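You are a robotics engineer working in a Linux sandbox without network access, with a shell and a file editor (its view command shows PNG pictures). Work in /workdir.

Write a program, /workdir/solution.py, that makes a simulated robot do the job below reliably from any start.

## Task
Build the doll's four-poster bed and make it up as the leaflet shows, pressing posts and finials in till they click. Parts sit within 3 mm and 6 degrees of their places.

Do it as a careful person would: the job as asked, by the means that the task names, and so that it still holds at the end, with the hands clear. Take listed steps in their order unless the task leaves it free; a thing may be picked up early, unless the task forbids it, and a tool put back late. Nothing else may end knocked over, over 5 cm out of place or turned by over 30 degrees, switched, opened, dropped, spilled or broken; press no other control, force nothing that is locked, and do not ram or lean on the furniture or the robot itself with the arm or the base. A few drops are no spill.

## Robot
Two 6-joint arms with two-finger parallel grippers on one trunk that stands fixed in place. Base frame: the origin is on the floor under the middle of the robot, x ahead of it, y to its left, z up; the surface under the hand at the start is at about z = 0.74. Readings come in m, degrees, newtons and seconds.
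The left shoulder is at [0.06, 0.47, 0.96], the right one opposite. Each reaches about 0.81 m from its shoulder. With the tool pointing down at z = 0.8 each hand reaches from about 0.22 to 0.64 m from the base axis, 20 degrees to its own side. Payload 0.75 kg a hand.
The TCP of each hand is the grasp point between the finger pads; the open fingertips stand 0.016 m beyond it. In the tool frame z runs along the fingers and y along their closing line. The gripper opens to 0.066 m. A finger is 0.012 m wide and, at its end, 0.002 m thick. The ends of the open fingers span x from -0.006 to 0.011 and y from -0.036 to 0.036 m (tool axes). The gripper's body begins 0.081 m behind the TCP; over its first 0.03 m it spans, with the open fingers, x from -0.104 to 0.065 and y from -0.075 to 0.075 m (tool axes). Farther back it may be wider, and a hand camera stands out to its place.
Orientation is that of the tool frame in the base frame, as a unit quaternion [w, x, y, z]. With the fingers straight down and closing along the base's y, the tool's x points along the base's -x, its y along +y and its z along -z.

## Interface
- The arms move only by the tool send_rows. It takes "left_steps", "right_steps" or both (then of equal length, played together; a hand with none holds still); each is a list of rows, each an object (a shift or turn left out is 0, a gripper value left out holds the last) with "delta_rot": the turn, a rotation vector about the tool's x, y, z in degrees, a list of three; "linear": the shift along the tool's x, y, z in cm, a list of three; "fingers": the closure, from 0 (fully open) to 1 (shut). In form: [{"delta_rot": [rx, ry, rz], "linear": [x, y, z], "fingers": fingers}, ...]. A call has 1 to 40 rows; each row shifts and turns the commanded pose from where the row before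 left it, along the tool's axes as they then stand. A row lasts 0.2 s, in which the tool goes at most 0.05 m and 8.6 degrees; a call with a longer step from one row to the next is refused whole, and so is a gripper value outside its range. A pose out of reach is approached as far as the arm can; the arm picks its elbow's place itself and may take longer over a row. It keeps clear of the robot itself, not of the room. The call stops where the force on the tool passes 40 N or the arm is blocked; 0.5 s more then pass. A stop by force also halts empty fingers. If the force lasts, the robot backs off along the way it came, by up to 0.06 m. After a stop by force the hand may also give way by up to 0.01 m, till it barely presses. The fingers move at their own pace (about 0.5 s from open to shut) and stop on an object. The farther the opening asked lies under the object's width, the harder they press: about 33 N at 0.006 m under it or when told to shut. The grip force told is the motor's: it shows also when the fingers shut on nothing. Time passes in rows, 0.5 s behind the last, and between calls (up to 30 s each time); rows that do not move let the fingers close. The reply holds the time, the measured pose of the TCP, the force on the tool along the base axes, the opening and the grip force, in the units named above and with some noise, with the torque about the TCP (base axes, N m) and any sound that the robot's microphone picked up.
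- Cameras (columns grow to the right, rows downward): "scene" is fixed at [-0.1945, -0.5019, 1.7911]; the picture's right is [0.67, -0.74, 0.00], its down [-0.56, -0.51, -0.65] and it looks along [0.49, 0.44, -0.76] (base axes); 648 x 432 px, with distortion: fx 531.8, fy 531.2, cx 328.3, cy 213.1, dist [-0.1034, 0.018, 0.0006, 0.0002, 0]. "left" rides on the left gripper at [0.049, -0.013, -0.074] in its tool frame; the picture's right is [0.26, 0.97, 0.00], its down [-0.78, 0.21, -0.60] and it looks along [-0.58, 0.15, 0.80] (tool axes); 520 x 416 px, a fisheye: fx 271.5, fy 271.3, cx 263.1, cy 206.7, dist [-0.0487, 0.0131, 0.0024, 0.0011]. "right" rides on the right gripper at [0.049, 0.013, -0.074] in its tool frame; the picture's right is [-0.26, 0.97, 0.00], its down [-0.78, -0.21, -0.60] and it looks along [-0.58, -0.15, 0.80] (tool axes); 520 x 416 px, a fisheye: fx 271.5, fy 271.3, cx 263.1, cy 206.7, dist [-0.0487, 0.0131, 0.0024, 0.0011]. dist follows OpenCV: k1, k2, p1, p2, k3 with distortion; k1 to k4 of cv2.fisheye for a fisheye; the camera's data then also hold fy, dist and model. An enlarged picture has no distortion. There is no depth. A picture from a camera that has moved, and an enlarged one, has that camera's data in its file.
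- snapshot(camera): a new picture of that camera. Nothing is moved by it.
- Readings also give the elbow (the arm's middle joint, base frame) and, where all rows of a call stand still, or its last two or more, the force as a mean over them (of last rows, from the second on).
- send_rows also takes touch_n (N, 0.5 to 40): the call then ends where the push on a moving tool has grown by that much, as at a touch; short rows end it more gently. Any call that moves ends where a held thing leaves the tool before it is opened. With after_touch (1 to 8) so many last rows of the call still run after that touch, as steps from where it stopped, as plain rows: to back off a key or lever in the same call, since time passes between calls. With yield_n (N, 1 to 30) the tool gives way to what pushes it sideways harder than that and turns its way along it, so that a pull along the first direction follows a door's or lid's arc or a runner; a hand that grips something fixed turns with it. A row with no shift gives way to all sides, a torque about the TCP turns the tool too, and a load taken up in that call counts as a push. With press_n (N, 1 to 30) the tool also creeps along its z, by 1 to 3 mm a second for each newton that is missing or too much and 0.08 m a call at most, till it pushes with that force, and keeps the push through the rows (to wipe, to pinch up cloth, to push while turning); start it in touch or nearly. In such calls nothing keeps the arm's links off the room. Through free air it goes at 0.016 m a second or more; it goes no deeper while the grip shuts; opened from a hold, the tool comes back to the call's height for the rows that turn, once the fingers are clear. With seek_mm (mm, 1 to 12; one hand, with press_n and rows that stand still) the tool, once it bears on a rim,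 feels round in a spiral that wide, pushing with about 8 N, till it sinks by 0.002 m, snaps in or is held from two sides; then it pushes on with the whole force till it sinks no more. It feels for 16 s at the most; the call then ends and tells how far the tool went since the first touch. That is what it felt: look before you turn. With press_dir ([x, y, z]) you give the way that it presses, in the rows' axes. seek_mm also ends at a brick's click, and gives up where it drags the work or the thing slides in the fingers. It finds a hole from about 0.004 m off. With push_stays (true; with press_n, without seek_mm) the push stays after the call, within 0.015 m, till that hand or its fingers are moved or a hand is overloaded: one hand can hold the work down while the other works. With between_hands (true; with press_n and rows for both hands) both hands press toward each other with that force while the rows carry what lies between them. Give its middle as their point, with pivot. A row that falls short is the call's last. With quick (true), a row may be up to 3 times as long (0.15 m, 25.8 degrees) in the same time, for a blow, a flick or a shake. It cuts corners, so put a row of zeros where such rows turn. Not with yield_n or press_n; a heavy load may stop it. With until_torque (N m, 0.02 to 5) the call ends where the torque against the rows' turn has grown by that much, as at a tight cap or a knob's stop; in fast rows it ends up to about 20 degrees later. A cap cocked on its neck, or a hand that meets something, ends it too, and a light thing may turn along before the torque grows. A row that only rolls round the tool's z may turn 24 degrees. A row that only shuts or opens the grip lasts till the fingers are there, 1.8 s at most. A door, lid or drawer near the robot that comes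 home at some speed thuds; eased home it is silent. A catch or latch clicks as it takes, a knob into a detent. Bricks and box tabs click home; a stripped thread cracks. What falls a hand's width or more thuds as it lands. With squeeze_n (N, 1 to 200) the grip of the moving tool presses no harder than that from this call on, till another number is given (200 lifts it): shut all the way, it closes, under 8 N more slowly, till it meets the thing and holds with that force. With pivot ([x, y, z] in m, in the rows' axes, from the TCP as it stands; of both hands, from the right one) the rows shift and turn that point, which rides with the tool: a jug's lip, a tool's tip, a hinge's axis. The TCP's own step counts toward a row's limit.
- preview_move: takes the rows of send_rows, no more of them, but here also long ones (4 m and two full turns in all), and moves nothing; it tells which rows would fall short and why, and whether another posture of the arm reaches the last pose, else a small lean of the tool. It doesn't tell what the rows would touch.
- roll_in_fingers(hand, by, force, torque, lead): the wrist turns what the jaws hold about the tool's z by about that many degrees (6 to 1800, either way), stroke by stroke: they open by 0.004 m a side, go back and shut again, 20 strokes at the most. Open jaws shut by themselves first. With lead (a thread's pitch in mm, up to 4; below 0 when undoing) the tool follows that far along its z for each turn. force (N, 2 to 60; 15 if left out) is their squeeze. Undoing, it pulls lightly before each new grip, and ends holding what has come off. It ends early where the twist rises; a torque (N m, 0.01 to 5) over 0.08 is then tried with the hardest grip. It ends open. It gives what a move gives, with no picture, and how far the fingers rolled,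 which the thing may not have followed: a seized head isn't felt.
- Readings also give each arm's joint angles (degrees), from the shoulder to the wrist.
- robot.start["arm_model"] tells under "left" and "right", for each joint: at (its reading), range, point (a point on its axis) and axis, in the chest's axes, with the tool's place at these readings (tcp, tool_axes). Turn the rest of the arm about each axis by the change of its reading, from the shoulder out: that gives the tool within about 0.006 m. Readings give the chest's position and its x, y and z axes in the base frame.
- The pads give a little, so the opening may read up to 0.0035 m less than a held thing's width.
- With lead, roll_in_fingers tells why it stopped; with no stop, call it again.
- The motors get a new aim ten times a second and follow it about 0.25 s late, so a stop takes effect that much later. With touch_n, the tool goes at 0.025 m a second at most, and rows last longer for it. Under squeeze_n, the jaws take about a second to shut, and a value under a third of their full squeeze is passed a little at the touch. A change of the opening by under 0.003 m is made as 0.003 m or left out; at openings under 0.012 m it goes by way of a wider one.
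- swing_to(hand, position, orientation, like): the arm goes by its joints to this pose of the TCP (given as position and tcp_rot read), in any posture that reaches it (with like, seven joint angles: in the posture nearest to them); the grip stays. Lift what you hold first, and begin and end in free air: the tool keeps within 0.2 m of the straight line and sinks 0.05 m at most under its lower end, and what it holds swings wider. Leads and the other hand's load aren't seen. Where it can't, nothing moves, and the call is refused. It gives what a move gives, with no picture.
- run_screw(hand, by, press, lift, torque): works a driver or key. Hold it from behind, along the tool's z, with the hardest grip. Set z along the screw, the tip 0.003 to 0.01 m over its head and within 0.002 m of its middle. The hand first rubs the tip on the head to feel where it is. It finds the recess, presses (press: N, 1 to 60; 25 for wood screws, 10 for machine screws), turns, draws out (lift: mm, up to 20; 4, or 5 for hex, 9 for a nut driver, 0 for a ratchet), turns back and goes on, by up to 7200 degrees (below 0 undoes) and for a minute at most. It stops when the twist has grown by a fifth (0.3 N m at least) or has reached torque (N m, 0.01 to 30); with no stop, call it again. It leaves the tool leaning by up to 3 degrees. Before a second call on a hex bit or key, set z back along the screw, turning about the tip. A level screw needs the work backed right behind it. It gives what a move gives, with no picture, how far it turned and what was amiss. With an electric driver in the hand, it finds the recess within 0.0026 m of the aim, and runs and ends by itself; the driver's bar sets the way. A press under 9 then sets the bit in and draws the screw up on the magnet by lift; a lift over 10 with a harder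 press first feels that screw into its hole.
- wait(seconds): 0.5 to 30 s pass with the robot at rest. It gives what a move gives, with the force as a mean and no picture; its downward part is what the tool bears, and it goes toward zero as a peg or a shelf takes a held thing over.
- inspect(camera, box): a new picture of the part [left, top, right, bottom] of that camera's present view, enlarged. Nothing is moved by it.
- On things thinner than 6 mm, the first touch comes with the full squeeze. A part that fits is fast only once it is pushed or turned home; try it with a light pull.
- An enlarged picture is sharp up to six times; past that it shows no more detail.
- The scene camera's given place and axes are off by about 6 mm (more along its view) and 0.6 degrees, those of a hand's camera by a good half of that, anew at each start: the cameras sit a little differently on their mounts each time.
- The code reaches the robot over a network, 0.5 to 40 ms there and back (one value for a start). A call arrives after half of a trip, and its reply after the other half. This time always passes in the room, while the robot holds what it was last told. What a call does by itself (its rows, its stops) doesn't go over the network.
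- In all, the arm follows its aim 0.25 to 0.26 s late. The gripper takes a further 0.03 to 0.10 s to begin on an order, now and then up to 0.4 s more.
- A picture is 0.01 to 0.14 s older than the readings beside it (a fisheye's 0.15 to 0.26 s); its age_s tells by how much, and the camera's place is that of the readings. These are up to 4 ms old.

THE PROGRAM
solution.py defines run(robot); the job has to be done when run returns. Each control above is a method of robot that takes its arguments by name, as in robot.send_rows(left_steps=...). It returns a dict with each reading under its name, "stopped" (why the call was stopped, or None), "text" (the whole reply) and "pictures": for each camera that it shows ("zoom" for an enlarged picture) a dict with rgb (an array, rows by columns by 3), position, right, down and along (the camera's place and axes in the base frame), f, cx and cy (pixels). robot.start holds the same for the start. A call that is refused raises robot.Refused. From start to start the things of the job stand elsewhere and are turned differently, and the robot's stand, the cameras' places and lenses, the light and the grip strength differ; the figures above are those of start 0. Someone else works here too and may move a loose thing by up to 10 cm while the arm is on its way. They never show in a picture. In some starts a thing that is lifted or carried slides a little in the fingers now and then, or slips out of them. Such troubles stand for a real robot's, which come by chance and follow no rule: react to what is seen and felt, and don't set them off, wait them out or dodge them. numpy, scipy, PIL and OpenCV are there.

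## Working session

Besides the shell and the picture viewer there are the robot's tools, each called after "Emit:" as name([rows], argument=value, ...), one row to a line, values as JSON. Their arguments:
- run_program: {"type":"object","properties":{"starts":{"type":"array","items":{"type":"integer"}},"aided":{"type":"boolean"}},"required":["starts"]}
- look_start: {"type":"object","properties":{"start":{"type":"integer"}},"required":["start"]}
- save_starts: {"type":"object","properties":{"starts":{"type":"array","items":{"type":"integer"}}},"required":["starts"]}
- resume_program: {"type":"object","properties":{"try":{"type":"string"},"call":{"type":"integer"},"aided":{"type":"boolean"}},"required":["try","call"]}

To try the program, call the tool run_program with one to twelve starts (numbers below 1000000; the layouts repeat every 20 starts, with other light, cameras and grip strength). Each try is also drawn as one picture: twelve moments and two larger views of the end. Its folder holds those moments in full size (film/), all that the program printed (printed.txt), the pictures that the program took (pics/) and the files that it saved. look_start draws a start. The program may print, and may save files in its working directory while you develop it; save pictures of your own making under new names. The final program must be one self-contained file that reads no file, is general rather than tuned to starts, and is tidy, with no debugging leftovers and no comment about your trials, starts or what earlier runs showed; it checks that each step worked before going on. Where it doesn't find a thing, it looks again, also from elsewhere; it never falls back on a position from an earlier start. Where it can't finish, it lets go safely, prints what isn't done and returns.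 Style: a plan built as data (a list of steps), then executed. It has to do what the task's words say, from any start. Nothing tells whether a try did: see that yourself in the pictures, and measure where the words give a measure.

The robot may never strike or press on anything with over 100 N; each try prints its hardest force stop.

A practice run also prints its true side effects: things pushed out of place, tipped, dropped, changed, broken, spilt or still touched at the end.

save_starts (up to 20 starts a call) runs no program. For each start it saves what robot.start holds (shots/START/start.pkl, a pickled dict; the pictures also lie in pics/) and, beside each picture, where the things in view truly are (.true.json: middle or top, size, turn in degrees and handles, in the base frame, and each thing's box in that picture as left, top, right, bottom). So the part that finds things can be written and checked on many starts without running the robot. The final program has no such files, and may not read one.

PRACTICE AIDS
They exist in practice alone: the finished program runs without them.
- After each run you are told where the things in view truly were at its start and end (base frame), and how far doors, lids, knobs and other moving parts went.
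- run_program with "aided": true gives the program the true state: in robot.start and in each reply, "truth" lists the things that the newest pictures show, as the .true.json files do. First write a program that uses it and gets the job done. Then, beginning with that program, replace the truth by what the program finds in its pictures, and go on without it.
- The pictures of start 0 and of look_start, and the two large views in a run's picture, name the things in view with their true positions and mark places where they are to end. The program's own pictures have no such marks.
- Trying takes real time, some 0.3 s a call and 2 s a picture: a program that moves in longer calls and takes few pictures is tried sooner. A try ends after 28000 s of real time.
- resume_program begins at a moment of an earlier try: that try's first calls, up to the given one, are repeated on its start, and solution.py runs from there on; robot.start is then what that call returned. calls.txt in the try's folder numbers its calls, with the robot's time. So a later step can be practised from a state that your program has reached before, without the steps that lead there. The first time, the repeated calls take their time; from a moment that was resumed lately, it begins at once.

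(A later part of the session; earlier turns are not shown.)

```bash
cd /workdir; cat src/h_room.py; cat src/c_model.py
```

```text
# ---------------------------------------------------------------- the two arms among the things
PARKED = np.radians([0, -25, 115, 0, 80, 0])
UPPER_PICTURE, FINGER_PICTURE = (90, 0, 430, 250), (120, 90, 400, 330)


def travelled(hand, path):
    """How far the hand has gone at each point of a path of joint angles; turning counts too."""
    poses = np.array([tool_pose(hand, q) for q in path])
    steps = norm(np.diff(poses[:, :3, 3], axis=0)) + 0.09 * norm(np.diff(poses[:, :3, :3], axis=0).reshape(-1, 9))
    return np.r_[0, np.cumsum(steps)]


def paced(hand, corners, pace):
    """Joint angles along a path, each with its distance from the start and the end; pace gives the step from these."""
    fine = np.concatenate([np.linspace(a, b, 12) for a, b in zip(corners, corners[1:])])
    along, at, stops = travelled(hand, fine), 0, []
    while at < along[-1]:
        at = min(at + pace(at, along[-1] - at), along[-1])
        stops.append((np.array([np.interp(at, along, joint) for joint in fine.T]), at, along[-1] - at))
    return stops


def raised(hand, q, height):
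    """Joint angles that hold the hand higher, and a little nearer to the shoulder."""
    T = tool_pose(hand, q)
    lifted = joints_for(hand, shifted(T, height * (Z - 0.2 * unit(T[:3, 3] - SHOULDERS[hand]))))
    if slack(lifted) > 0 and np.abs(lifted - q).max() < 0.8:
        return lifted
    return np.clip(q + height * np.array([0, -2.3, 1, 0, 1, 0]), *LIMITS.T)


def mount_from(shots, hand):
    """Fit a camera's pose on the hand to (picture, opening) of the fingers; gives the share of their edges found, and the pose."""
    results = []
    for shift in sorted(5 * MM * np.array(list(itertools.product(range(-2, 3), range(-1, 2), range(-2, 3)))), key=norm):
        camera, doubt, shares = Body(local=shifted(camera_mount(hand), shift)), spread(5, 0.35), []
        for view, opening in shots:
            view = copy.copy(view)
            view.camera = camera
            tips, roots = ([Body(FINGERS[side][k:k + 1], frame(side * opening / 2 * Y)) for side in SIDES] for k in (0, 1))
            doubts, counts = fit([view], [Body(palm_solids(hand)), *tips, *roots], tips, {camera: doubt}, ROUGHLY)
            doubt = doubts[camera] + spread(0.2, 0.01)
            hits, total = np.sum(list(counts.values()), 0)
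            shares.append(hits / (total + 3))
        results.append((min(shares), camera.local))
        if min(shares) > 0.68:
            break
    return max(results, key=lambda result: result[0])


class Room:
    def __init__(self, robot):
        self.robot, self.parts = robot, []
        self.board, self.surround, self.bed = Body(board_solids()), Body(surround_solids()), Part("bed", np.eye(4))
        self.deck = robot_solids()
        self.bed.doubt = self.bed.unsure((0.2, 0.2, 0.02), (0.01, 0.01, 0.05))
        self.arms = [Arm(robot, hand) for hand in HANDS]
        self.arms[0].other, self.arms[1].other = self.arms[::-1]

    def things(self, *without):
        """All that stands or lies about."""
        return [self.board, self.surround, Body(self.deck, self.arms[0].offsets.foot()), self.bed,
                *(part for part in self.parts if not part.carried and part not in without)]

    def obstacles(self, part):
        """All that rises from the ground, but for this part."""
        return Obstacles([Body(self.board.solids[2:] + self.surround.solids[2:]), *self.things(part)[2:]])

    def bodies(self):
        return [self.board, self.surround, self.bed, *self.parts, *self.arms[0].bodies, *self.arms[1].bodies]

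    # ------------------------------------------------ moving
    def route(self, arm, goal):
        """Corners of a way to the goal that keeps clear of everything, the more so the farther from its ends."""
        tests = [(Obstacles(self.things()), 16 * MM), (Obstacles(arm.other.figure(arm.other.q)), 35 * MM)]
        ends = [[obstacles.clearance(arm.figure(q), most) - 1.5 * MM for q in (arm.q, goal)] for obstacles, most in tests]
        if ends[1][1] < 15 * MM or ends[0][0] < -5 * MM:
            return None
        heights = sorted(itertools.product((0, 0.04, 0.08, 0.14, 0.22), repeat=2), key=sum)
        for (share, growth), (up, down) in itertools.product([(1, 0.15), (0.6, 0.04)], heights):
            corners = [arm.q, raised(arm.hand, arm.q, up), raised(arm.hand, goal, down), goal]
            stops = paced(arm.hand, corners, lambda gone, left: np.clip(0.5 * min(gone, left), 6 * MM, 22 * MM))
            if all(obstacles.clear(figure, share * min(most, first + growth * gone, last + growth * left))
                   for q, gone, left in sorted(stops, key=lambda stop: min(stop[1:])) for figure in [arm.figure(q)]
                   for (obstacles, most), (first, last) in zip(tests, ends)):
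                return corners
        return None

    def park(self, arm):
        """Take an arm out of the way if it can be; tells whether it has moved."""
        corners = np.abs(arm.q - PARKED).max() > 0.1 and self.route(arm, PARKED)
        if corners:
            self.drive(arm, corners)
        return bool(corners)

    def clearings(self, arm, alone=False):
        """Chances to find a way: as things stand, and after the other arm, if it is free, and this one have been parked."""
        yield
        for mover in [arm] if alone or arm.other.held else [arm.other, arm, arm.other]:
            if self.park(mover):
                yield

    def travel(self, arm, goal, then=()):
        """Take an arm to these joint angles; the other makes room for that, and for the postures that follow."""
        arm.goal = goal
        for _ in self.clearings(arm):
            other = Obstacles(arm.other.figure(arm.other.q))
            corners = all(other.clear(arm.figure(q), 25 * MM) for q in then) and self.route(arm, goal)
            if corners:
                return self.drive(arm, corners)
        raise Trouble(f"the {arm.hand} arm has no free way")

    def drive(self, arm, corners):
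        stops = paced(arm.hand, corners, lambda gone, left: np.clip(0.5 * min(gone + 0.01, left), 8 * MM, 46 * MM))
        arm.goal = corners[-1]
        arm.follow([q for q, _, _ in stops] or corners[-1:])

    def vantages(self, arm, point, distance, steep, marks=(), across=None, bearing=None):
        """Joint angles from which the arm's camera sees a point over its fingers, about so many degrees downward, best first.

        The marks should not be hidden; the sight should cross the direction `across`, and head along `bearing`.
        """
        sight = arm.camera.local[:3, :3] @ turn(X, 22) @ Z
        level = unit(np.cross(sight, X))
        to_tool = np.c_[sight, level, np.cross(sight, level)].T
        options = np.array(list(itertools.product(range(-180, 180, 15), steep + np.array([0, -10, 10, -20, -32]),
                                                  (0, -30, 30, -60, 60), distance * np.array([1, 1.2, 1.5]))))
        looks = Rotation.from_euler("ZYX", options[:, :3], degrees=True).as_matrix()
        eyes = point - options[:, 3:] * looks[:, :, 0]
        poses = np.tile(np.eye(4), (len(options), 1, 1))
        poses[:, :3, :3] = looks @ to_tool
        poses[:, :3, 3] = eyes - poses[:, :3, :3] @ arm.camera.local[:3, 3]
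        q = arm.offsets.rough_joints(poses)
        cost = np.abs(options[:, 1] - steep) / 25 + 2 * (options[:, 3] / distance - 1) + 0.15 * norm(q - arm.q)
        cost += 0.15 * np.abs(q[:, 3]) + 0.1 * np.abs(q[:, 5]) + arm.reluctance(q)
        if across is not None:
            cost += 2.5 * (unit(looks[:, :, 0] * [1, 1, 0]) @ unit(across * [1, 1, 0])) ** 2
        if bearing is not None:
            cost += 1 - looks[:, :, 0] @ bearing
        usable = np.flatnonzero((slack(q) > 5) & (options[:, 1] > 12))
        hiders = [body for body in self.bodies() if not body.rides_on(arm.tool)]
        things, other = Obstacles(self.things()), Obstacles(arm.other.figure(arm.other.q))
        queue, hidden, given = [(cost[i], False, i) for i in usable], {}, []
        heapq.heapify(queue)
        while queue:
            total, final, i = heapq.heappop(queue)
            if not final:
                key = tuple(eyes[i].round(4))
                if len(marks) and key not in hidden:
                    hidden[key] = (cast(hiders, eyes[i], unit(marks - eyes[i]))[0] < norm(marks - eyes[i]) - 12 * MM).mean()
                heapq.heappush(queue, (total + 5 * hidden.get(key, 0), True, i))
            elif all(np.abs(q[i] - q[j]).max() > 0.5 for j in given):
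                joints = arm.offsets.joints(poses[i])
                figure = arm.figure(joints)
                if slack(joints) > 2 and things.clear(figure, 25 * MM) and other.clear(figure, 35 * MM):
                    given.append(i)
                    yield joints

    def aim_camera(self, arm, point, distance, steep, alone=False, **wishes):
        for _ in self.clearings(arm, alone):
            for goal in itertools.islice(self.vantages(arm, point, distance, steep, **wishes), 5):
                corners = self.route(arm, goal)
                if corners:
                    return self.drive(arm, corners)
        raise Trouble(f"the {arm.hand} camera cannot be brought to look there")

    # ------------------------------------------------ looking
    def take(self, arm, view):
        """Find the mat's tone in a new picture."""
        view.balance(self.bodies(), arm.mat_tone)
        if view.mat is None:
            raise Trouble(f"the {arm.hand} camera does not see the board")
        return view

    def locate(self, views, parts=(), reaches=CLOSELY):
        """Refine the poses of the bed, these parts and the arms whose cameras took the views; gives the counts of edges.

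        Parts that lie loosely in their places help, but are not trusted to be just there.
        """
        parts, placed = [self.bed, *parts], [part for part in self.parts if part.placed]
        arms = [arm for arm in self.arms if any(view.camera is arm.camera for view in views) or arm.held in parts]
        fitted = [self.board, *placed, *parts]
        if len(arms) > 1:
            fitted += [tip for arm in arms for tip in arm.tips]
        loose = {part: part.local for part in placed if part.kind not in (*ROUND, "canopy")}
        unknowns = {**{arm.tool: arm.doubt() for arm in arms}, **{part: part.doubt for part in parts},
                    **{part: part.unsure(0.8, 1.5) for part in loose}}
        doubts, counts = fit(views, self.bodies(), fitted, unknowns, reaches)
        for arm in arms:
            arm.learn(doubts[arm.tool])
        for part in parts:
            part.doubt = doubts[part]
        for part in loose:
            part.local = loose[part]
        self.shove(0.15)
        return counts

    def shove(self, mm):
        """Allow for the bed having slid by about so much."""
        self.bed.doubt = self.bed.doubt + self.bed.unsure((mm, mm, 0), (0, 0, 0.4 * mm))

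    def look(self, arms, points, part, reaches=CLOSELY, others=()):
        """Take a close-up of these points from each of the arms, and refine what it shows; gives the part's merit.

        Where the part shows poorly, it is also tried in the other poses. The fingers hide much round a small part that
        they hold over the bed, so their camera takes in the whole bed too.
        """
        arms[0].call(self.robot.wait, seconds=0.5)
        shots = [(arm, arm.close_up(points)) for arm in arms]
        if len(arms) > 1 and part.carried and part.kind in ROUND:
            shots.append((arms[0], arms[0].close_up(np.r_[self.bed.marks, part.marks])))
        views = [self.take(*shot) for shot in shots]
        counts = self.locate(views, [part], reaches)
        seen = merit(views, self.bodies(), part, counts)
        if len(others) and seen < 0.6 * part.merit:
            starts = [(part.local, 0.5, 1, 1), *((pose, 3, 6, 0.8) for pose in others)]
            seen = best_fit([view.held_still() for view in views], self.bodies(), part, starts, ROUGHLY[1:])
        return seen

    def overview(self, arm):
        """Take a wide picture, and find from it where the arm stands."""
        view = self.take(arm, arm.picture(UPPER_PICTURE))
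        self.locate([view], reaches=ROUGHLY[1:])
        return view

    def close_in(self, arm, marks, steep, **wishes):
        """Bring the arm's camera to see these points from near by."""
        centre = marks.mean(0)
        self.aim_camera(arm, centre, 0.16 + 0.7 * norm(marks - centre).max(), steep, marks=marks, **wishes)
        self.overview(arm)

    def arm_for(self, point):
        return min(self.arms, key=lambda arm: norm(arm.shoulder - point))

    def scan(self, point, parts, least=0.3, levels=(0,), phantoms=(), **wishes):
        """Look round a point for these parts, lying at these heights, and give the picture.

        Each find replaces the part that it is, or else the least sure one.
        """
        arm = self.arm_for(point)
        self.park(arm.other)
        self.aim_camera(arm, point, 0.3, 75, **wishes)
        if arm.opening < 0.9 * FULL_OPENING:
            arm.grip(FULL_OPENING)
        view, bodies = self.overview(arm), [body for body in self.bodies() if body not in parts]
        for level in levels:
            overhead = Overhead(view, bodies, np.r_[point[:2], level], 0.17)
            for phantom in phantoms:
                overhead.blank(phantom)
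            for kind in dict.fromkeys(part.kind for part in parts):
                wanted = [part for part in parts if part.kind == kind]
                for found in detect(view, overhead, bodies, kind, len(wanted), least):
                    part = min(wanted, key=lambda part: (norm(part.centre - found.centre) > 12 * MM, part.merit))
                    if found.merit > part.merit:
                        part.local, part.doubt, part.merit = found.local, found.doubt, found.merit
                        wanted.remove(part)
                    if found.merit > 0.45:
                        overhead.blank(found)
        return view

    def find_board(self, arm):
        """Look for the bed on its plate, and set the arm's idea of the board by it."""
        for x, y in [(0.55, 0), (0.55, 0.15 * arm.side), (0.42, 0)]:
            arm.offsets.base = frame([-x, -y, -0.75])
            arm.update()
            self.aim_camera(arm, np.zeros(3), 0.38, 70)
            view = arm.picture()
            view.balance([self.board, self.bed])
            if view.mat is None:
                continue
            arm.mat_tone = view.mat
            overhead = Overhead(view, [self.surround, *arm.bodies], np.zeros(3), 0.27)
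            overhead.ground[:] = "mat"
            (_, pose), = overhead.search(self.bed.solids, np.eye(4), range(-18, 19, 4), 1)
            arm.offsets.base = inv(pose) @ arm.offsets.base
            arm.update()
            counts = fit([view], self.bodies(), [self.board, self.bed], {arm.tool: arm.doubt()}, ROUGHLY)[1]
            hits, total = np.sum(list(counts.values()), 0)
            if hits > max(100, 0.35 * total):
                return view
        raise Trouble("the board is not to be seen")

    def calibrate(self, arm):
        """Learn how the camera sits on the hand, from the fingers at two openings, and where the hand is."""
        self.find_board(arm)
        seen, shots = arm.camera.pose, []
        for opening in (FULL_OPENING, 0.012):
            arm.grip(opening)
            shots.append((self.take(arm, arm.picture(FINGER_PICTURE)), arm.opening))
        arm.grip(FULL_OPENING)
        share, mount = mount_from(shots, arm.hand)
        note("calibrated", arm.hand, float(share), fmt(gap(camera_mount(arm.hand), mount)))
        if share < 0.4:
            raise Trouble(f"the {arm.hand} camera does not make out the fingers")
        arm.camera.local, arm.tool.local = mount, seen @ inv(mount)
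        arm.learn(spread(1.5, 0.25))


# ---------------------------------------------------------------- the kit, in mm
# The board's frame: origin in the middle of the mat's top, x away from the robot, z up.
SIDES = (-1, 1)
TABLE_Z, FLOOR_Z, DECK_Z, SLOT_Z, FRAME_Z = -9.0, 17.6, 39.0, 49.2, 50.0
BOARD_HALF = np.array([160, 390]) * MM
BED_X = 75.0
SOCKETS = [(BED_X + 36 * a, 68.0 * b) for a in (1, -1) for b in SIDES]
POST_HOLDERS = [(95.0, -165.0 - 58 * k) for k in range(4)]
FINIAL_STANDS = [(-115.0, a * y) for a in SIDES for y in (275.0, 330.0)]
PANEL_HOLDERS = {"headboard": (-110.0, 185.0), "footboard": (-110.0, -185.0)}


def board_solids():
    solids = [box((-160, 160), (-390, 390), (TABLE_Z, -0.01), "pine"), box((-160, 160), (-390, 390), (-0.01, 0), "mat")]
    for x, y in PANEL_HOLDERS.values():
        solids.append(box(about(x, 8.2), about(y, 33.8), (0, 13), "pine"))
    for x, y in FINIAL_STANDS:
        solids += [box(about(x, 9.6), about(y, 9.6), (0, 8), "pine"), bore((x, y), 8, 3.7)]
    for x, y in POST_HOLDERS:
        solids += [box(about(x, 10.5), about(y, 10.5), (0, 11.6), "pine"), bore((x, y), 11.6, 4.3)]
    return solids


def bed_solids():
    """The bed's frame on its plate, which stands loose on the mat; it starts out with its origin on the board's."""
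    solids = [box((-25, 133), (-105, 105), (0, FLOOR_Z), "pine"), box(about(BED_X, 29.5), (-61, 61), (36.9, DECK_Z), "pine")]
    for x, y in SOCKETS:
        solids += [box(about(x, 6.95), about(y, 6.95), (FLOOR_Z, FRAME_Z), "mahogany"), bore((x, y), FRAME_Z, 4.26)]
    for a in SIDES:
        solids += [box(about(BED_X, 29.05), about(68 * a, 6.95), (34.4, SLOT_Z), "mahogany"),
                   box(about(BED_X, 27.65), about(68 * a, 2.4), (SLOT_Z, SLOT_Z + 0.02), "hole"),
                   box(about(BED_X + 32.25 * a, 2.75), (-61.05, 61.05), (36.9, 47.2), "mahogany"),
                   box(about(BED_X, 32), about(54.8 * a, 3.3), (FLOOR_Z, 36.9), "mahogany")]
    return solids


def surround_solids():
    """The table, its brink, over which a thing may stick out, and the room that the leaflet takes up."""
    leaflet = [(x, y, z) for x, z in [(180, TABLE_Z), (390, 260), (390, TABLE_Z)] for y in (-270, 270)]
    return [box((-184, 420), (-600, 600), (-50, TABLE_Z), "table"), box((-215, -184), (-600, 600), (-50, TABLE_Z), "brink"),
            Solid(leaflet, "")]


GROUND = Obstacles([Body(board_solids()[:2] + surround_solids()[:1])])


def robot_solids():
    """The robot's own deck, with room to spare, in its base frame."""
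    return [box((-400, 184), (-700, 700), (500, 848), "")]


def trundle_solids():
    nose = [(x, a * y, z) for x, y, top in [(36.4, 49.2, 16.2), (41, 45.6, 13.6)] for a in SIDES for z in (0, top)]
    solids = [box((-27, -23.7), (-52, 52), (0.5, 17.5), "mahogany"), box((-23.7, -21.2), (-46.3, 46.3), (0, 16.2), "pine"),
              box((-21.2, 36.4), (-46.3, 46.3), (0, 1.8), "pine"), Solid(nose, "pine"),
              *(box((-23.7, 36.4), about(47.75 * a, 1.45), (0, 16.2), "pine") for a in SIDES)]
    for piece in ([(-41, 3.6), (-39.6, 5), (-35, 5), (-33, 2.3)], [(-33, 2.3), (-27, 2.3)]):
        solids.append(Solid(np.concatenate([ring(r, x) for x, r in piece])[:, [2, 0, 1]] + [0, 0, 9.3], "brass"))
    return solids


def panel_solids(height, arch):
    outline = [(-1, 0), (1, 0)] + [(a, height - arch * a * a) for a in np.linspace(-1, 1, 9)]
    return [Solid([(x, 26.8 * a, z) for x in (-2, 2) for a, z in outline], "panel")]


def quilt_solids():
    patches = [((-10.25, 10.25), (30.75, 40.6)), ((10.25, 20.5), (20.5, 30.75)), ((-20.5, -10.25), (20.5, 30.75)),
               ((20.5, 27.6), (10.25, 20.5)), ((-27.6, -20.5), (10.25, 20.5))]
    return [*cushion((56, 82, 9), 9, 3.3, "patchwork"),
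            *(box(x, a * np.array(y), (3, 9.02), "rose") for x, y in patches for a in SIDES)]


def canopy_solids():
    solids = [box((-34.1, 34.1), (-2.9, 2.9), (0.5, 16.9), "mahogany")]
    for a in SIDES:
        solids += [box(about(36 * a, 1.9), (-61.55, 61.55), (0.5, 16), "mahogany"),
                   box((-29.55, 29.55), about(68 * a, 1.9), (0.5, 16), "mahogany")]
        for b in SIDES:
            solids += [box(about(36 * a, 6.45), about(68 * b, 6.45), (0, 17), "mahogany"),
                       bore((36 * a, 68 * b), 17, 3.62)]
    return solids


SHAPES = {
    "bed": bed_solids(),
    "trundle": trundle_solids(),
    "headboard": panel_solids(56, 6.7),
    "footboard": panel_solids(34, 6.2),
    "mattress": cushion((56.4, 119.2, 18.2), 10, 2, "ticking", "band"),
    "pillow": cushion((44, 26, 12), 8, 3, "linen"),
    "quilt": quilt_solids(),
    "canopy": canopy_solids(),
    "post": turned("mahogany", [(0, 2.5), (2.5, 3.7), (11.5, 3.7)], [(11.5, 6.3), (17, 6.3), (19.5, 4.1)],
                   [(19.5, 4.1), (29, 5.9), (37, 5.9), (45.5, 4)], [(45.5, 4), (48.5, 5.8), (51.5, 5.8), (54.5, 4.4)],
                   [(54.5, 4.4), (64, 5.3), (82, 5.2), (102, 3.9)], [(102, 3.9), (105.5, 6), (109.5, 6)],
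                   [(109.5, 2.9), (115, 2.9), (117.5, 1.5)]),
    "finial": turned("brass", [(0, 1.7), (2.3, 3), (7.2, 3)], [(7.2, 5.4), (9.2, 5.4), (11, 3.4)],
                     [(11, 3.4), (13.3, 5.9), (20.5, 5.9), (24, 3.7), (26.3, 0.7)]),
}

FLAT, ON_ITS_SIDE, ON_ITS_FACE = np.eye(4), frame(6 * MM * Z, turn(Y, 90)), frame(2 * MM * Z, turn(Y, 90))
ROUND, SOFT = ("post", "finial"), ("mattress", "quilt", "pillow")
Kind = collections.namedtuple("Kind", "rest spins yaw_period yaw_step lopsided")
KINDS = {
    "trundle": Kind(FLAT, [0], 360, 12, False),
    "canopy": Kind(FLAT, [0, 180], 180, 6, False),
    "quilt": Kind(FLAT, [0, 180], 180, 12, False),
    "mattress": Kind(FLAT, [0, 180], 180, 9, False),
    "pillow": Kind(FLAT, [0, 180], 180, 15, False),
    "finial": Kind(ON_ITS_SIDE, [0, -12, 12], 360, 30, True),
    "post": Kind(ON_ITS_SIDE, [0, -12, 12, -24, 24, -40, 40, -60, 60], 360, 8, True),
    "headboard": Kind(ON_ITS_FACE, [0, 180], 360, 12, True),
    "footboard": Kind(ON_ITS_FACE, [0, 180], 360, 12, True),
}
```

```bash
cd /workdir; cat src/i_plan.py
```

```text
# ---------------------------------------------------------------- choosing grips and postures
Grips = collections.namedtuple("Grips", "poses widths costs fits")


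def pinches(anchors, closing, width, tilts, depth=None, floor=None, leans=(0,), cost=0.0):
    """Grips at these points of a part (mm), closing along that axis and tilted from straight down about it.

    The fingertips reach `depth` past the point, or down to the height `floor`.
    """
    for anchor, tilt, lean, flip in itertools.product(anchors, tilts, leans, SIDES):
        R = turn(closing, tilt) @ np.c_[np.cross(flip * closing, -Z), flip * closing, -Z] @ turn(X, lean)
        drop = 5 * abs(R[2, 0]) + width / 2 * abs(R[2, 1])
        past = depth if floor is None else min((anchor[2] - floor - drop) / -R[2, 2], 10)
        yield frame((anchor + past * R[:, 2]) * MM - R @ TIP, R), width * MM, cost + abs(lean) / 6 + abs(tilt) / 300


def lying(rest, grips):
    """Grips that were given for a part as it lies in this pose, in the part's own frame."""
    return [(inv(rest) @ pose, width, cost) for pose, width, cost in grips]


def grip_choices(kind):
    flat, steep = range(-50, 51, 10), range(-75, 76, 15)
    if kind == "trundle":
        for a in SIDES:
            yield from pinches([(x, 47.75 * a, 11) for x in (-5, 8, 20)], Y, 2.9, flat, floor=4)
        yield from pinches([(-37.3, 0, 9.3)], Y, 10, range(-60, 51, 10), floor=2)
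    elif kind in PANEL_HOLDERS:
        top = SHAPES[kind][0].points[:, 2].max() / MM
        yield from pinches([(0, 0, top - 9)], X, 4, steep, depth=5)
        yield from pinches([(0, y, top - 12) for y in (-14, 14)], X, 4, steep, depth=4, cost=0.3)
        yield from pinches([(0, y, top - 10) for y in (-21, 21)], X, 4, [-75, -65, -55, 55, 65, 75], depth=3, cost=1.2)
        for x, cost in ((top - 13, 1.5), (top / 2 - 4, 2), (4, 3)):
            yield from lying(ON_ITS_FACE, pinches([(x, 0, 2)], Y, 53.6, range(-60, 61, 10), floor=0.4, cost=cost))
        yield from lying(ON_ITS_FACE, pinches([(top / 2, 0, 2)], X, top, flat[::2], floor=0.4, leans=(0, -8, 8), cost=2.5))
    elif kind == "mattress":
        for y in (0, -15, 15, -30, 30):
            yield from pinches([(0, y, 12)], X, 56, flat, floor=7, leans=(0, -5, 5), cost=abs(y) / 40)
        yield from pinches([(0, y, 9) for y in (-25, 0, 25)], X, 56, flat[1::2], floor=2, leans=(-9, 9), cost=0.5)
    elif kind == "quilt":
        for y in (0, -12, 12, -24, 24):
            yield from pinches([(0, y, 4.5)], X, 56, flat, floor=0.8, cost=abs(y) / 40)
    elif kind == "pillow":
        yield from pinches([(0, 0, 6)], X, 44, range(-60, 61, 10), floor=1.2, leans=(0, -5, 5))
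        for a in SIDES:
            yield from pinches([(0, 0, 6)], turn(Z, 22 * a) @ X, 45.7, range(-60, 61, 10), floor=1.2, leans=(0, -5, 5), cost=0.7)
        yield from pinches([(x, 0, 6) for x in (0, -8, 8)], Y, 26, range(-60, 61, 10), floor=1.2, leans=(0, -8, 8))
    elif kind == "canopy":
        yield from pinches([(x, 0, 10) for x in (-12, 0, 12)], Y, 5.8, range(-60, 61, 10), floor=2)
        for a in SIDES:
            yield from pinches([(36 * a, y, 10) for y in (-45, -20, 20, 45)], X, 3.8, flat, floor=2, cost=0.8)
            yield from pinches([(x, 68 * a, 10) for x in (-10, 10)], Y, 3.8, flat, floor=2, cost=1.2)
    elif kind == "post":
        for depth, cost in ((8, 0), (3, 0.6)):
            yield from pinches([(0, 0, z) for z in (88, 74)], Y, 10, range(-50, -101, -10), depth, cost=cost)
        for x, width, cost in ((14, 12.6, 2), (33, 11.8, 1), (50, 11.6, 1), (73, 10.5, 1), (88, 10, 1.3), (107, 12, 2)):
            yield from lying(ON_ITS_SIDE, pinches([(x, 0, 6)], Y, width, flat[::2], floor=1.5, cost=cost))
            yield from lying(ON_ITS_SIDE, pinches([(x, 0, 6)], Y, width, range(-60, 61, 20), floor=3.5, cost=cost + 1.2))
    else:
        for depth in (5, 3.5, 2, 1):
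            yield from pinches([(0, 0, 17.5)], Y, 11.8, range(-20, -101, -10), depth, cost=(5 - depth) / 4)
        for x, closing, width, cost in ((17, Y, 11.8, 0.8), (8.5, Y, 10.8, 1.4), (1.2, Y, 6, 2), (13.1, X, 26.3, 1.6)):
            yield from lying(ON_ITS_SIDE, pinches([(x, 0, 6)], closing, width, range(-45, 46, 15), floor=1.5, cost=cost))
        yield from lying(ON_ITS_SIDE, pinches([(17, 0, 6)], Y, 11.8, range(-30, 31, 15), floor=1.5, leans=(-14, 14)))


@functools.cache
def grips_for(kind):
    poses, widths, costs = map(np.array, zip(*grip_choices(kind)))
    part = Obstacles([Body(SHAPES[kind])])

    @functools.cache
    def fits(number):
        """Whether the hand keeps off the part itself, but for the pads."""
        figure = hand_figure("left", poses[number], widths[number] + 4 * MM)
        return part.clear(figure[:2], 0.6 * MM) and part.clear(figure[2:], 5 * MM)

    return Grips(poses, widths, costs, fits)


def stances(poses, width, costs):
    """Poses of the hand on a part that are known to fit it."""
    return Grips(np.array(poses), np.full(len(poses), width), np.array(costs, float), lambda number: True)


def alike(kind, pose):
    """The poses that a part cannot be told from, as far as they matter for gripping it."""
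    spins = KINDS[kind].spins
    if kind in ROUND and abs(pose[2, 2]) > 0.9:
        spins = range(0, 360, 15)
    elif kind in ROUND:
        spins = np.degrees(np.arctan2(-pose[2, 1], -pose[2, 0])) + np.array(spins)
    return [pose @ frame(R=turn(Z, spin)) for spin in spins]


def posture_cost(q):
    """How awkward these joint angles are, a straight elbow most of all; infinite where they leave no room for corrections."""
    room = np.degrees(np.minimum(q - LIMITS[:, 0], LIMITS[:, 1] - q))
    cost = (np.maximum(1 - room / 22, 0) ** 2).sum(-1) * 2.5 + 0.15 * np.abs(q[..., 3]) + 0.04 * np.abs(q[..., 5])
    cost += 0.5 * np.maximum(8 - slack(q), 0) + 0.3 * np.maximum(40 - np.degrees(q[..., 2]), 0)
    return np.where(slack(q) > 4, cost, np.inf)


class Stations:
    """The hand's poses for each pose of a part and each grip, with their costs; these are checked only on demand."""

    def __init__(self, room, arm, part, poses, costs, grips):
        self.arm, self.poses, self.widths = arm, np.array(poses), grips.widths
        self.tools = self.poses[:, None] @ grips.poses
        q = arm.offsets.rough_joints(self.tools) - arm.offsets.joint_errors(arm.q)
        self.cost = np.reshape(costs, (-1, 1)) + posture_cost(q) + arm.reluctance(q) + np.maximum(-self.tools[..., 2, 0] - 0.2, 0)
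        palm = np.concatenate([solid.points for solid in palm_solids(arm.hand)])
        self.cost[(self.tools[..., 2, :3] @ palm.T).min(-1) + self.tools[..., 2, 3] < TABLE_Z * MM] = np.inf
        up = np.moveaxis(self.tools[..., 2, :], -1, 0)
        tips = up[3] + up[2] * TIP[2] - np.abs(up[1]) * self.widths / 2 - np.abs(up[0]) * 4 * MM
        self.cost[(tips < -MM) & (np.abs(self.tools[..., :2, 3]) < BOARD_HALF - 0.04).all(-1)] = np.inf
        self.checked = np.zeros(self.cost.shape, bool)
        self.others = room.obstacles(part)

    def check(self, i, n):
        self.checked[i, n] = True
        self.cost[i, n] += crowding(self.arm, self.tools[i, n], self.widths[n], self.others)


def room_to_open(arm, T, width, others):
    """How wide the fingers can open at this pose, on a part of this width: the more the better; None if not at all."""
    for margin, spare in np.array([(11, 2), (8, 1.5), (6, 1), (4.5, 0.5)]) * MM:
        opening = min(width + margin, FULL_OPENING) if width else 0
        fingers = hand_figure(arm.hand, T, opening)[:2]
        if GROUND.clear(fingers, 0.2 * MM) and others.clear(fingers, spare):
            return opening
    return None


def crowding(arm, T, width, others):
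    """A cost for how near the hand, shut on the part or open, comes to things at this pose and on its ways there and away."""
    wide = room_to_open(arm, T, width, others)
    if wide is None or not GROUND.clear([Body(palm_solids(arm.hand), T)], 4 * MM):
        return np.inf
    least = 6 * MM
    for shift, opening in [(0 * Z, wide), (0 * Z, width), (0.025 * Z, width), (-0.018 * T[:3, 2], wide), (-STAND_OFF * T[:3, 2], wide)]:
        q = arm.offsets.joints(shifted(T, shift))
        figure = hand_figure(arm.hand, shifted(T, shift), opening)
        least = others.clearance(figure[:2], least, 0.5 * MM)
        if least < 0.5 * MM or slack(q) < 1:
            return np.inf
        least = others.clearance(figure[2:] + arm.limbs(q), least + 3 * MM, 3.5 * MM) - 3 * MM
    tight = max(1 - (wide - width) / (10 * MM), 0) if width else 0
    return np.inf if least < 0.5 * MM else 1.2 * (1 - least / (6 * MM)) ** 2 + 2 * tight


STAND_OFF = 35 * MM
Transfer = collections.namedtuple("Transfer", "cost arm width start take goal leave")


def cheapest(pairs, grips, limit=np.inf):
    """The best way to carry a part between the stations of one of these pairs, if it costs under the limit."""
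    usable = grips.costs.copy()
    for _ in range(1500):
        totals = np.array([usable + a.cost.min(0) + b.cost.min(0) for a, b in pairs])
        k, n = np.unravel_index(totals.argmin(), totals.shape)
        if not totals[k, n] < limit:
            break
        (a, b), (i, j) = pairs[k], (stations.cost[:, n].argmin() for stations in pairs[k])
        if not grips.fits(n):
            usable[n] = np.inf
        elif not b.checked[j, n]:
            b.check(j, n)
        elif not a.checked[i, n]:
            a.check(i, n)
        else:
            return Transfer(totals[k, n], a.arm, grips.widths[n], a.poses[i], a.tools[i, n], b.poses[j], b.tools[j, n])
    return None


def transfer(room, part, starts, goals, limit=np.inf):
    """The best way to carry a part from one of these (pose, cost) to one of those."""
    grips = grips_for(part.kind)
    pairs = [[Stations(room, arm, part, *zip(*ends), grips) for ends in (starts, goals)] for arm in room.arms]
    return cheapest(pairs, grips, limit)


def station(room, arms, part, goals, grips):
    """The best way for one of these arms to stand on a part in one of these (pose, cost)."""
    way = cheapest([2 * [Stations(room, arm, part, *zip(*goals), grips)] for arm in arms], grips._replace(costs=2 * grips.costs))
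    return way and way._replace(cost=way.cost / 2)


def leaving(room, arm, goals):
    """The best of these (pose, cost) in which an arm can leave its part, as it holds it now."""
    return station(room, [arm], arm.held, goals, stances([inv(arm.held.local)], arm.opening, [0]))


def lay_bys(room, part):
    """Poses on the bare mat, clear of everything, where a part can be put down to take it anew, with their costs.

    A panel may stand on its edge; a round part is best kept where it cannot roll to the table's brink.
    """
    rests, others, found = [KINDS[part.kind].rest] + [FLAT] * (part.kind in PANEL_HOLDERS), room.obstacles(part), []
    for x, y in itertools.product(np.arange(-0.12, 0.13, 0.04), np.arange(-0.32, 0.33, 0.04)):
        for rest, yaw in itertools.product(rests, range(0, 360, 30)):
            pose = frame([x, y, 0], turn(Z, yaw)) @ shifted(rest, -apply(rest, part.middle) * [1, 1, 0])
            corners = apply(pose, part.corners)
            low, high = corners.min(0), corners.max(0)
            apart = (np.abs(others.centres - (low + high) / 2) - others.halves - (high - low) / 2)[:, :2].max(1).min()
            if apart > 10 * MM and (np.abs(corners[:, :2]) < BOARD_HALF - 15 * MM).all():
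                rolling = (part.kind in ROUND) * max(-low[0] / 0.08 - 0.5, 0) * (1 + abs(pose[1, 2]))
                found.append((pose, max(1 - apart / (30 * MM), 0) + rolling))
    return found


def cheapest_each(room, part, poses, others):
    """For each of many poses, roughly what it costs to carry a part between there and one of the others."""
    grips, costs = grips_for(part.kind), []
    for arm in room.arms:
        ends = Stations(room, arm, part, *zip(*others), grips)
        for n, _ in itertools.product(range(len(grips.poses)), range(12)):
            i = ends.cost[:, n].argmin()
            if np.isfinite(ends.cost[i, n]) and not ends.checked[i, n]:
                ends.check(i, n)
        costs.append((Stations(room, arm, part, poses, 0, grips).cost + grips.costs + ends.cost.min(0)).min(1))
    return np.min(costs, 0)


def plan(room, part, goals, stops=2):
    """How to take a part, if at all, and whether that is for one of the goals (pose, cost) or for one of so many lay-bys on the way."""
    starts = [(pose, 0) for pose in alike(part.kind, part.pose)]
    if station(room, room.arms, part, starts, grips_for(part.kind)) is None:
        return None, False
    direct = transfer(room, part, starts, goals)
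    if direct and direct.cost < 4:
        return direct, True
    poses, costs = map(np.array, zip(*lay_bys(room, part)))
    detours = [(pose, 20) for pose in poses[::5] if stops > 1 and np.allclose(pose[2, :3], KINDS[part.kind].rest[2, :3])]
    costs, halfway = costs + cheapest_each(room, part, poses, starts + detours), []
    for _ in range(8):
        onward = transfer(room, part, list(zip(poses, costs)), goals, direct.cost if direct else np.inf)
        if onward is None:
            break
        ends = [(pose, 0) for pose in alike(part.kind, onward.start)]
        first = transfer(room, part, starts, ends)
        if first:
            return first, False
        costs[norm((poses - onward.start).reshape(len(poses), -1)) < 0.07] = np.inf
        halfway += ends
    if direct or not halfway or stops < 2:
        return direct, True
    return plan(room, part, halfway, stops - 1)[0], False


def fingertip_stances(grips, opening, height):
    """The hand's poses, each moved along x till what is under this height of it just touches the plane x = 0."""
    poses = []
    for pose in grips:
        tips = np.concatenate([apply(finger.pose, finger.solids[0].wire) for finger in hand_figure("left", pose, opening)[:2]])
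        poses.append(shifted(pose, -tips[tips[:, 2] < height, 0].max() * X))
    return poses


def pushes(part):
    """Pushes at the side of a lying part: the frames in which each begins and ends, and the poses that the part goes through.

    A part that lies on the table can also be pushed from above the board.
    """
    floor, radius = part.marks[:, 2].min(), norm((part.marks - part.centre)[:, :2]).max()
    for yaw, offset in itertools.product(range(0, 360, 15), np.linspace(-0.7, 0.7, 9)):
        R = turn(Z, yaw)
        origin = part.centre + R @ [-radius - MM, offset * radius, 0]
        (depth,), _, (normal,), _ = cast([part], origin, R.T[:1])
        if normal @ R[:, 0] < -0.9:
            touch, step, poses = origin + depth * R[:, 0], 10 * MM * R[:, 0], [part.pose]
            touch[2] = max(floor, -MM) if (np.abs(touch - step)[:2] < BOARD_HALF + 3 * MM).all() else floor
            start = frame(touch - 0.8 * step, R)
            for _ in range(5):
                lever = (touch - apply(poses[-1], part.middle)) * [1, 1, 0]
                swing = np.degrees(np.cross(lever, step)[2] / (lever @ lever + (0.55 * radius) ** 2))
                poses, touch = [*poses, frame(touch + step, turn(Z, swing)) @ shifted(poses[-1], -touch)], touch + step
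                yield start, frame(touch, R), poses


def stays_level(part, pose):
    """Whether a part that is pushed to this pose keeps to the mat, or to the table if it lies there."""
    before, after = part.centre[:2], apply(pose, part.middle)[:2]
    if (np.abs(before) < BOARD_HALF).all() or part.centre[2] > -MM:
        return (np.abs(after) < np.maximum(BOARD_HALF - 0.02, np.abs(before))).all()
    return after[0] > min(before[0], -0.15) - 2 * MM and GROUND.clear([Body(part.solids, shifted(pose, 3 * MM * Z))], 0)


def nudging(room, part, needed):
    """A push that makes an awkward part easy to take, and the pose that it leads to; None where none helps.

    If one is needed and none gets so far, it is the one that brings the part nearest to an arm.
    """
    grips, others = grips_for(part.kind), room.obstacles(part)

    def taking(pose):
        way = station(room, room.arms, part, [(like, 0) for like in alike(part.kind, pose)], grips)
        return way.cost if way else np.inf

    def distance(pose):
        return min(norm(arm.shoulder - apply(pose, part.middle)) for arm in room.arms)

    @functools.cache
    def pushing(k):
        start, end, poses = options[k]
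        free = stays_level(part, poses[-1]) and all(others.clear([Body(part.solids, pose)], least) for pose in poses[1:])
        return free and cheapest([[Stations(room, arm, part, [pose], 0, tips) for pose in (start, end)] for arm in room.arms], tips, 5)

    limit = 4 if needed else min(taking(part.pose) - 1.5, 4)
    if limit < 3 or part.centre[2] > (40 if needed else 12) * MM:
        return None
    hands = [frame(R=turn(Z, yaw)) @ pose for yaw in range(0, 360, 30)
             for pose, _, _ in pinches([(0, 0, 5)], Y, 0, range(-45, 1, 15), floor=1.5)]
    tips = stances(fingertip_stances(hands, 0, np.ptp(part.marks[:, 2])), 0, [max(-pose[0, 2], 0) for pose in hands])
    options, least = list(pushes(part)), others.clearance([part], 3 * MM) - MM
    if not options:
        return None
    ends = [alike(part.kind, poses[-1])[0] for _, _, poses in options]
    costs = np.min([(Stations(room, arm, part, ends, 0, grips).cost + grips.costs).min(1) for arm in room.arms], 0)
    for k in np.argsort(costs + [0.15 * len(poses) for _, _, poses in options])[:300]:
        if costs[k] < limit and pushing(k) and taking(ends[k]) < limit:
            return pushing(k), ends[k]
    for k in np.argsort([distance(end) for end in ends]):
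        if needed and distance(ends[k]) < distance(part.pose) and pushing(k):
            return pushing(k), ends[k]
    return None
```

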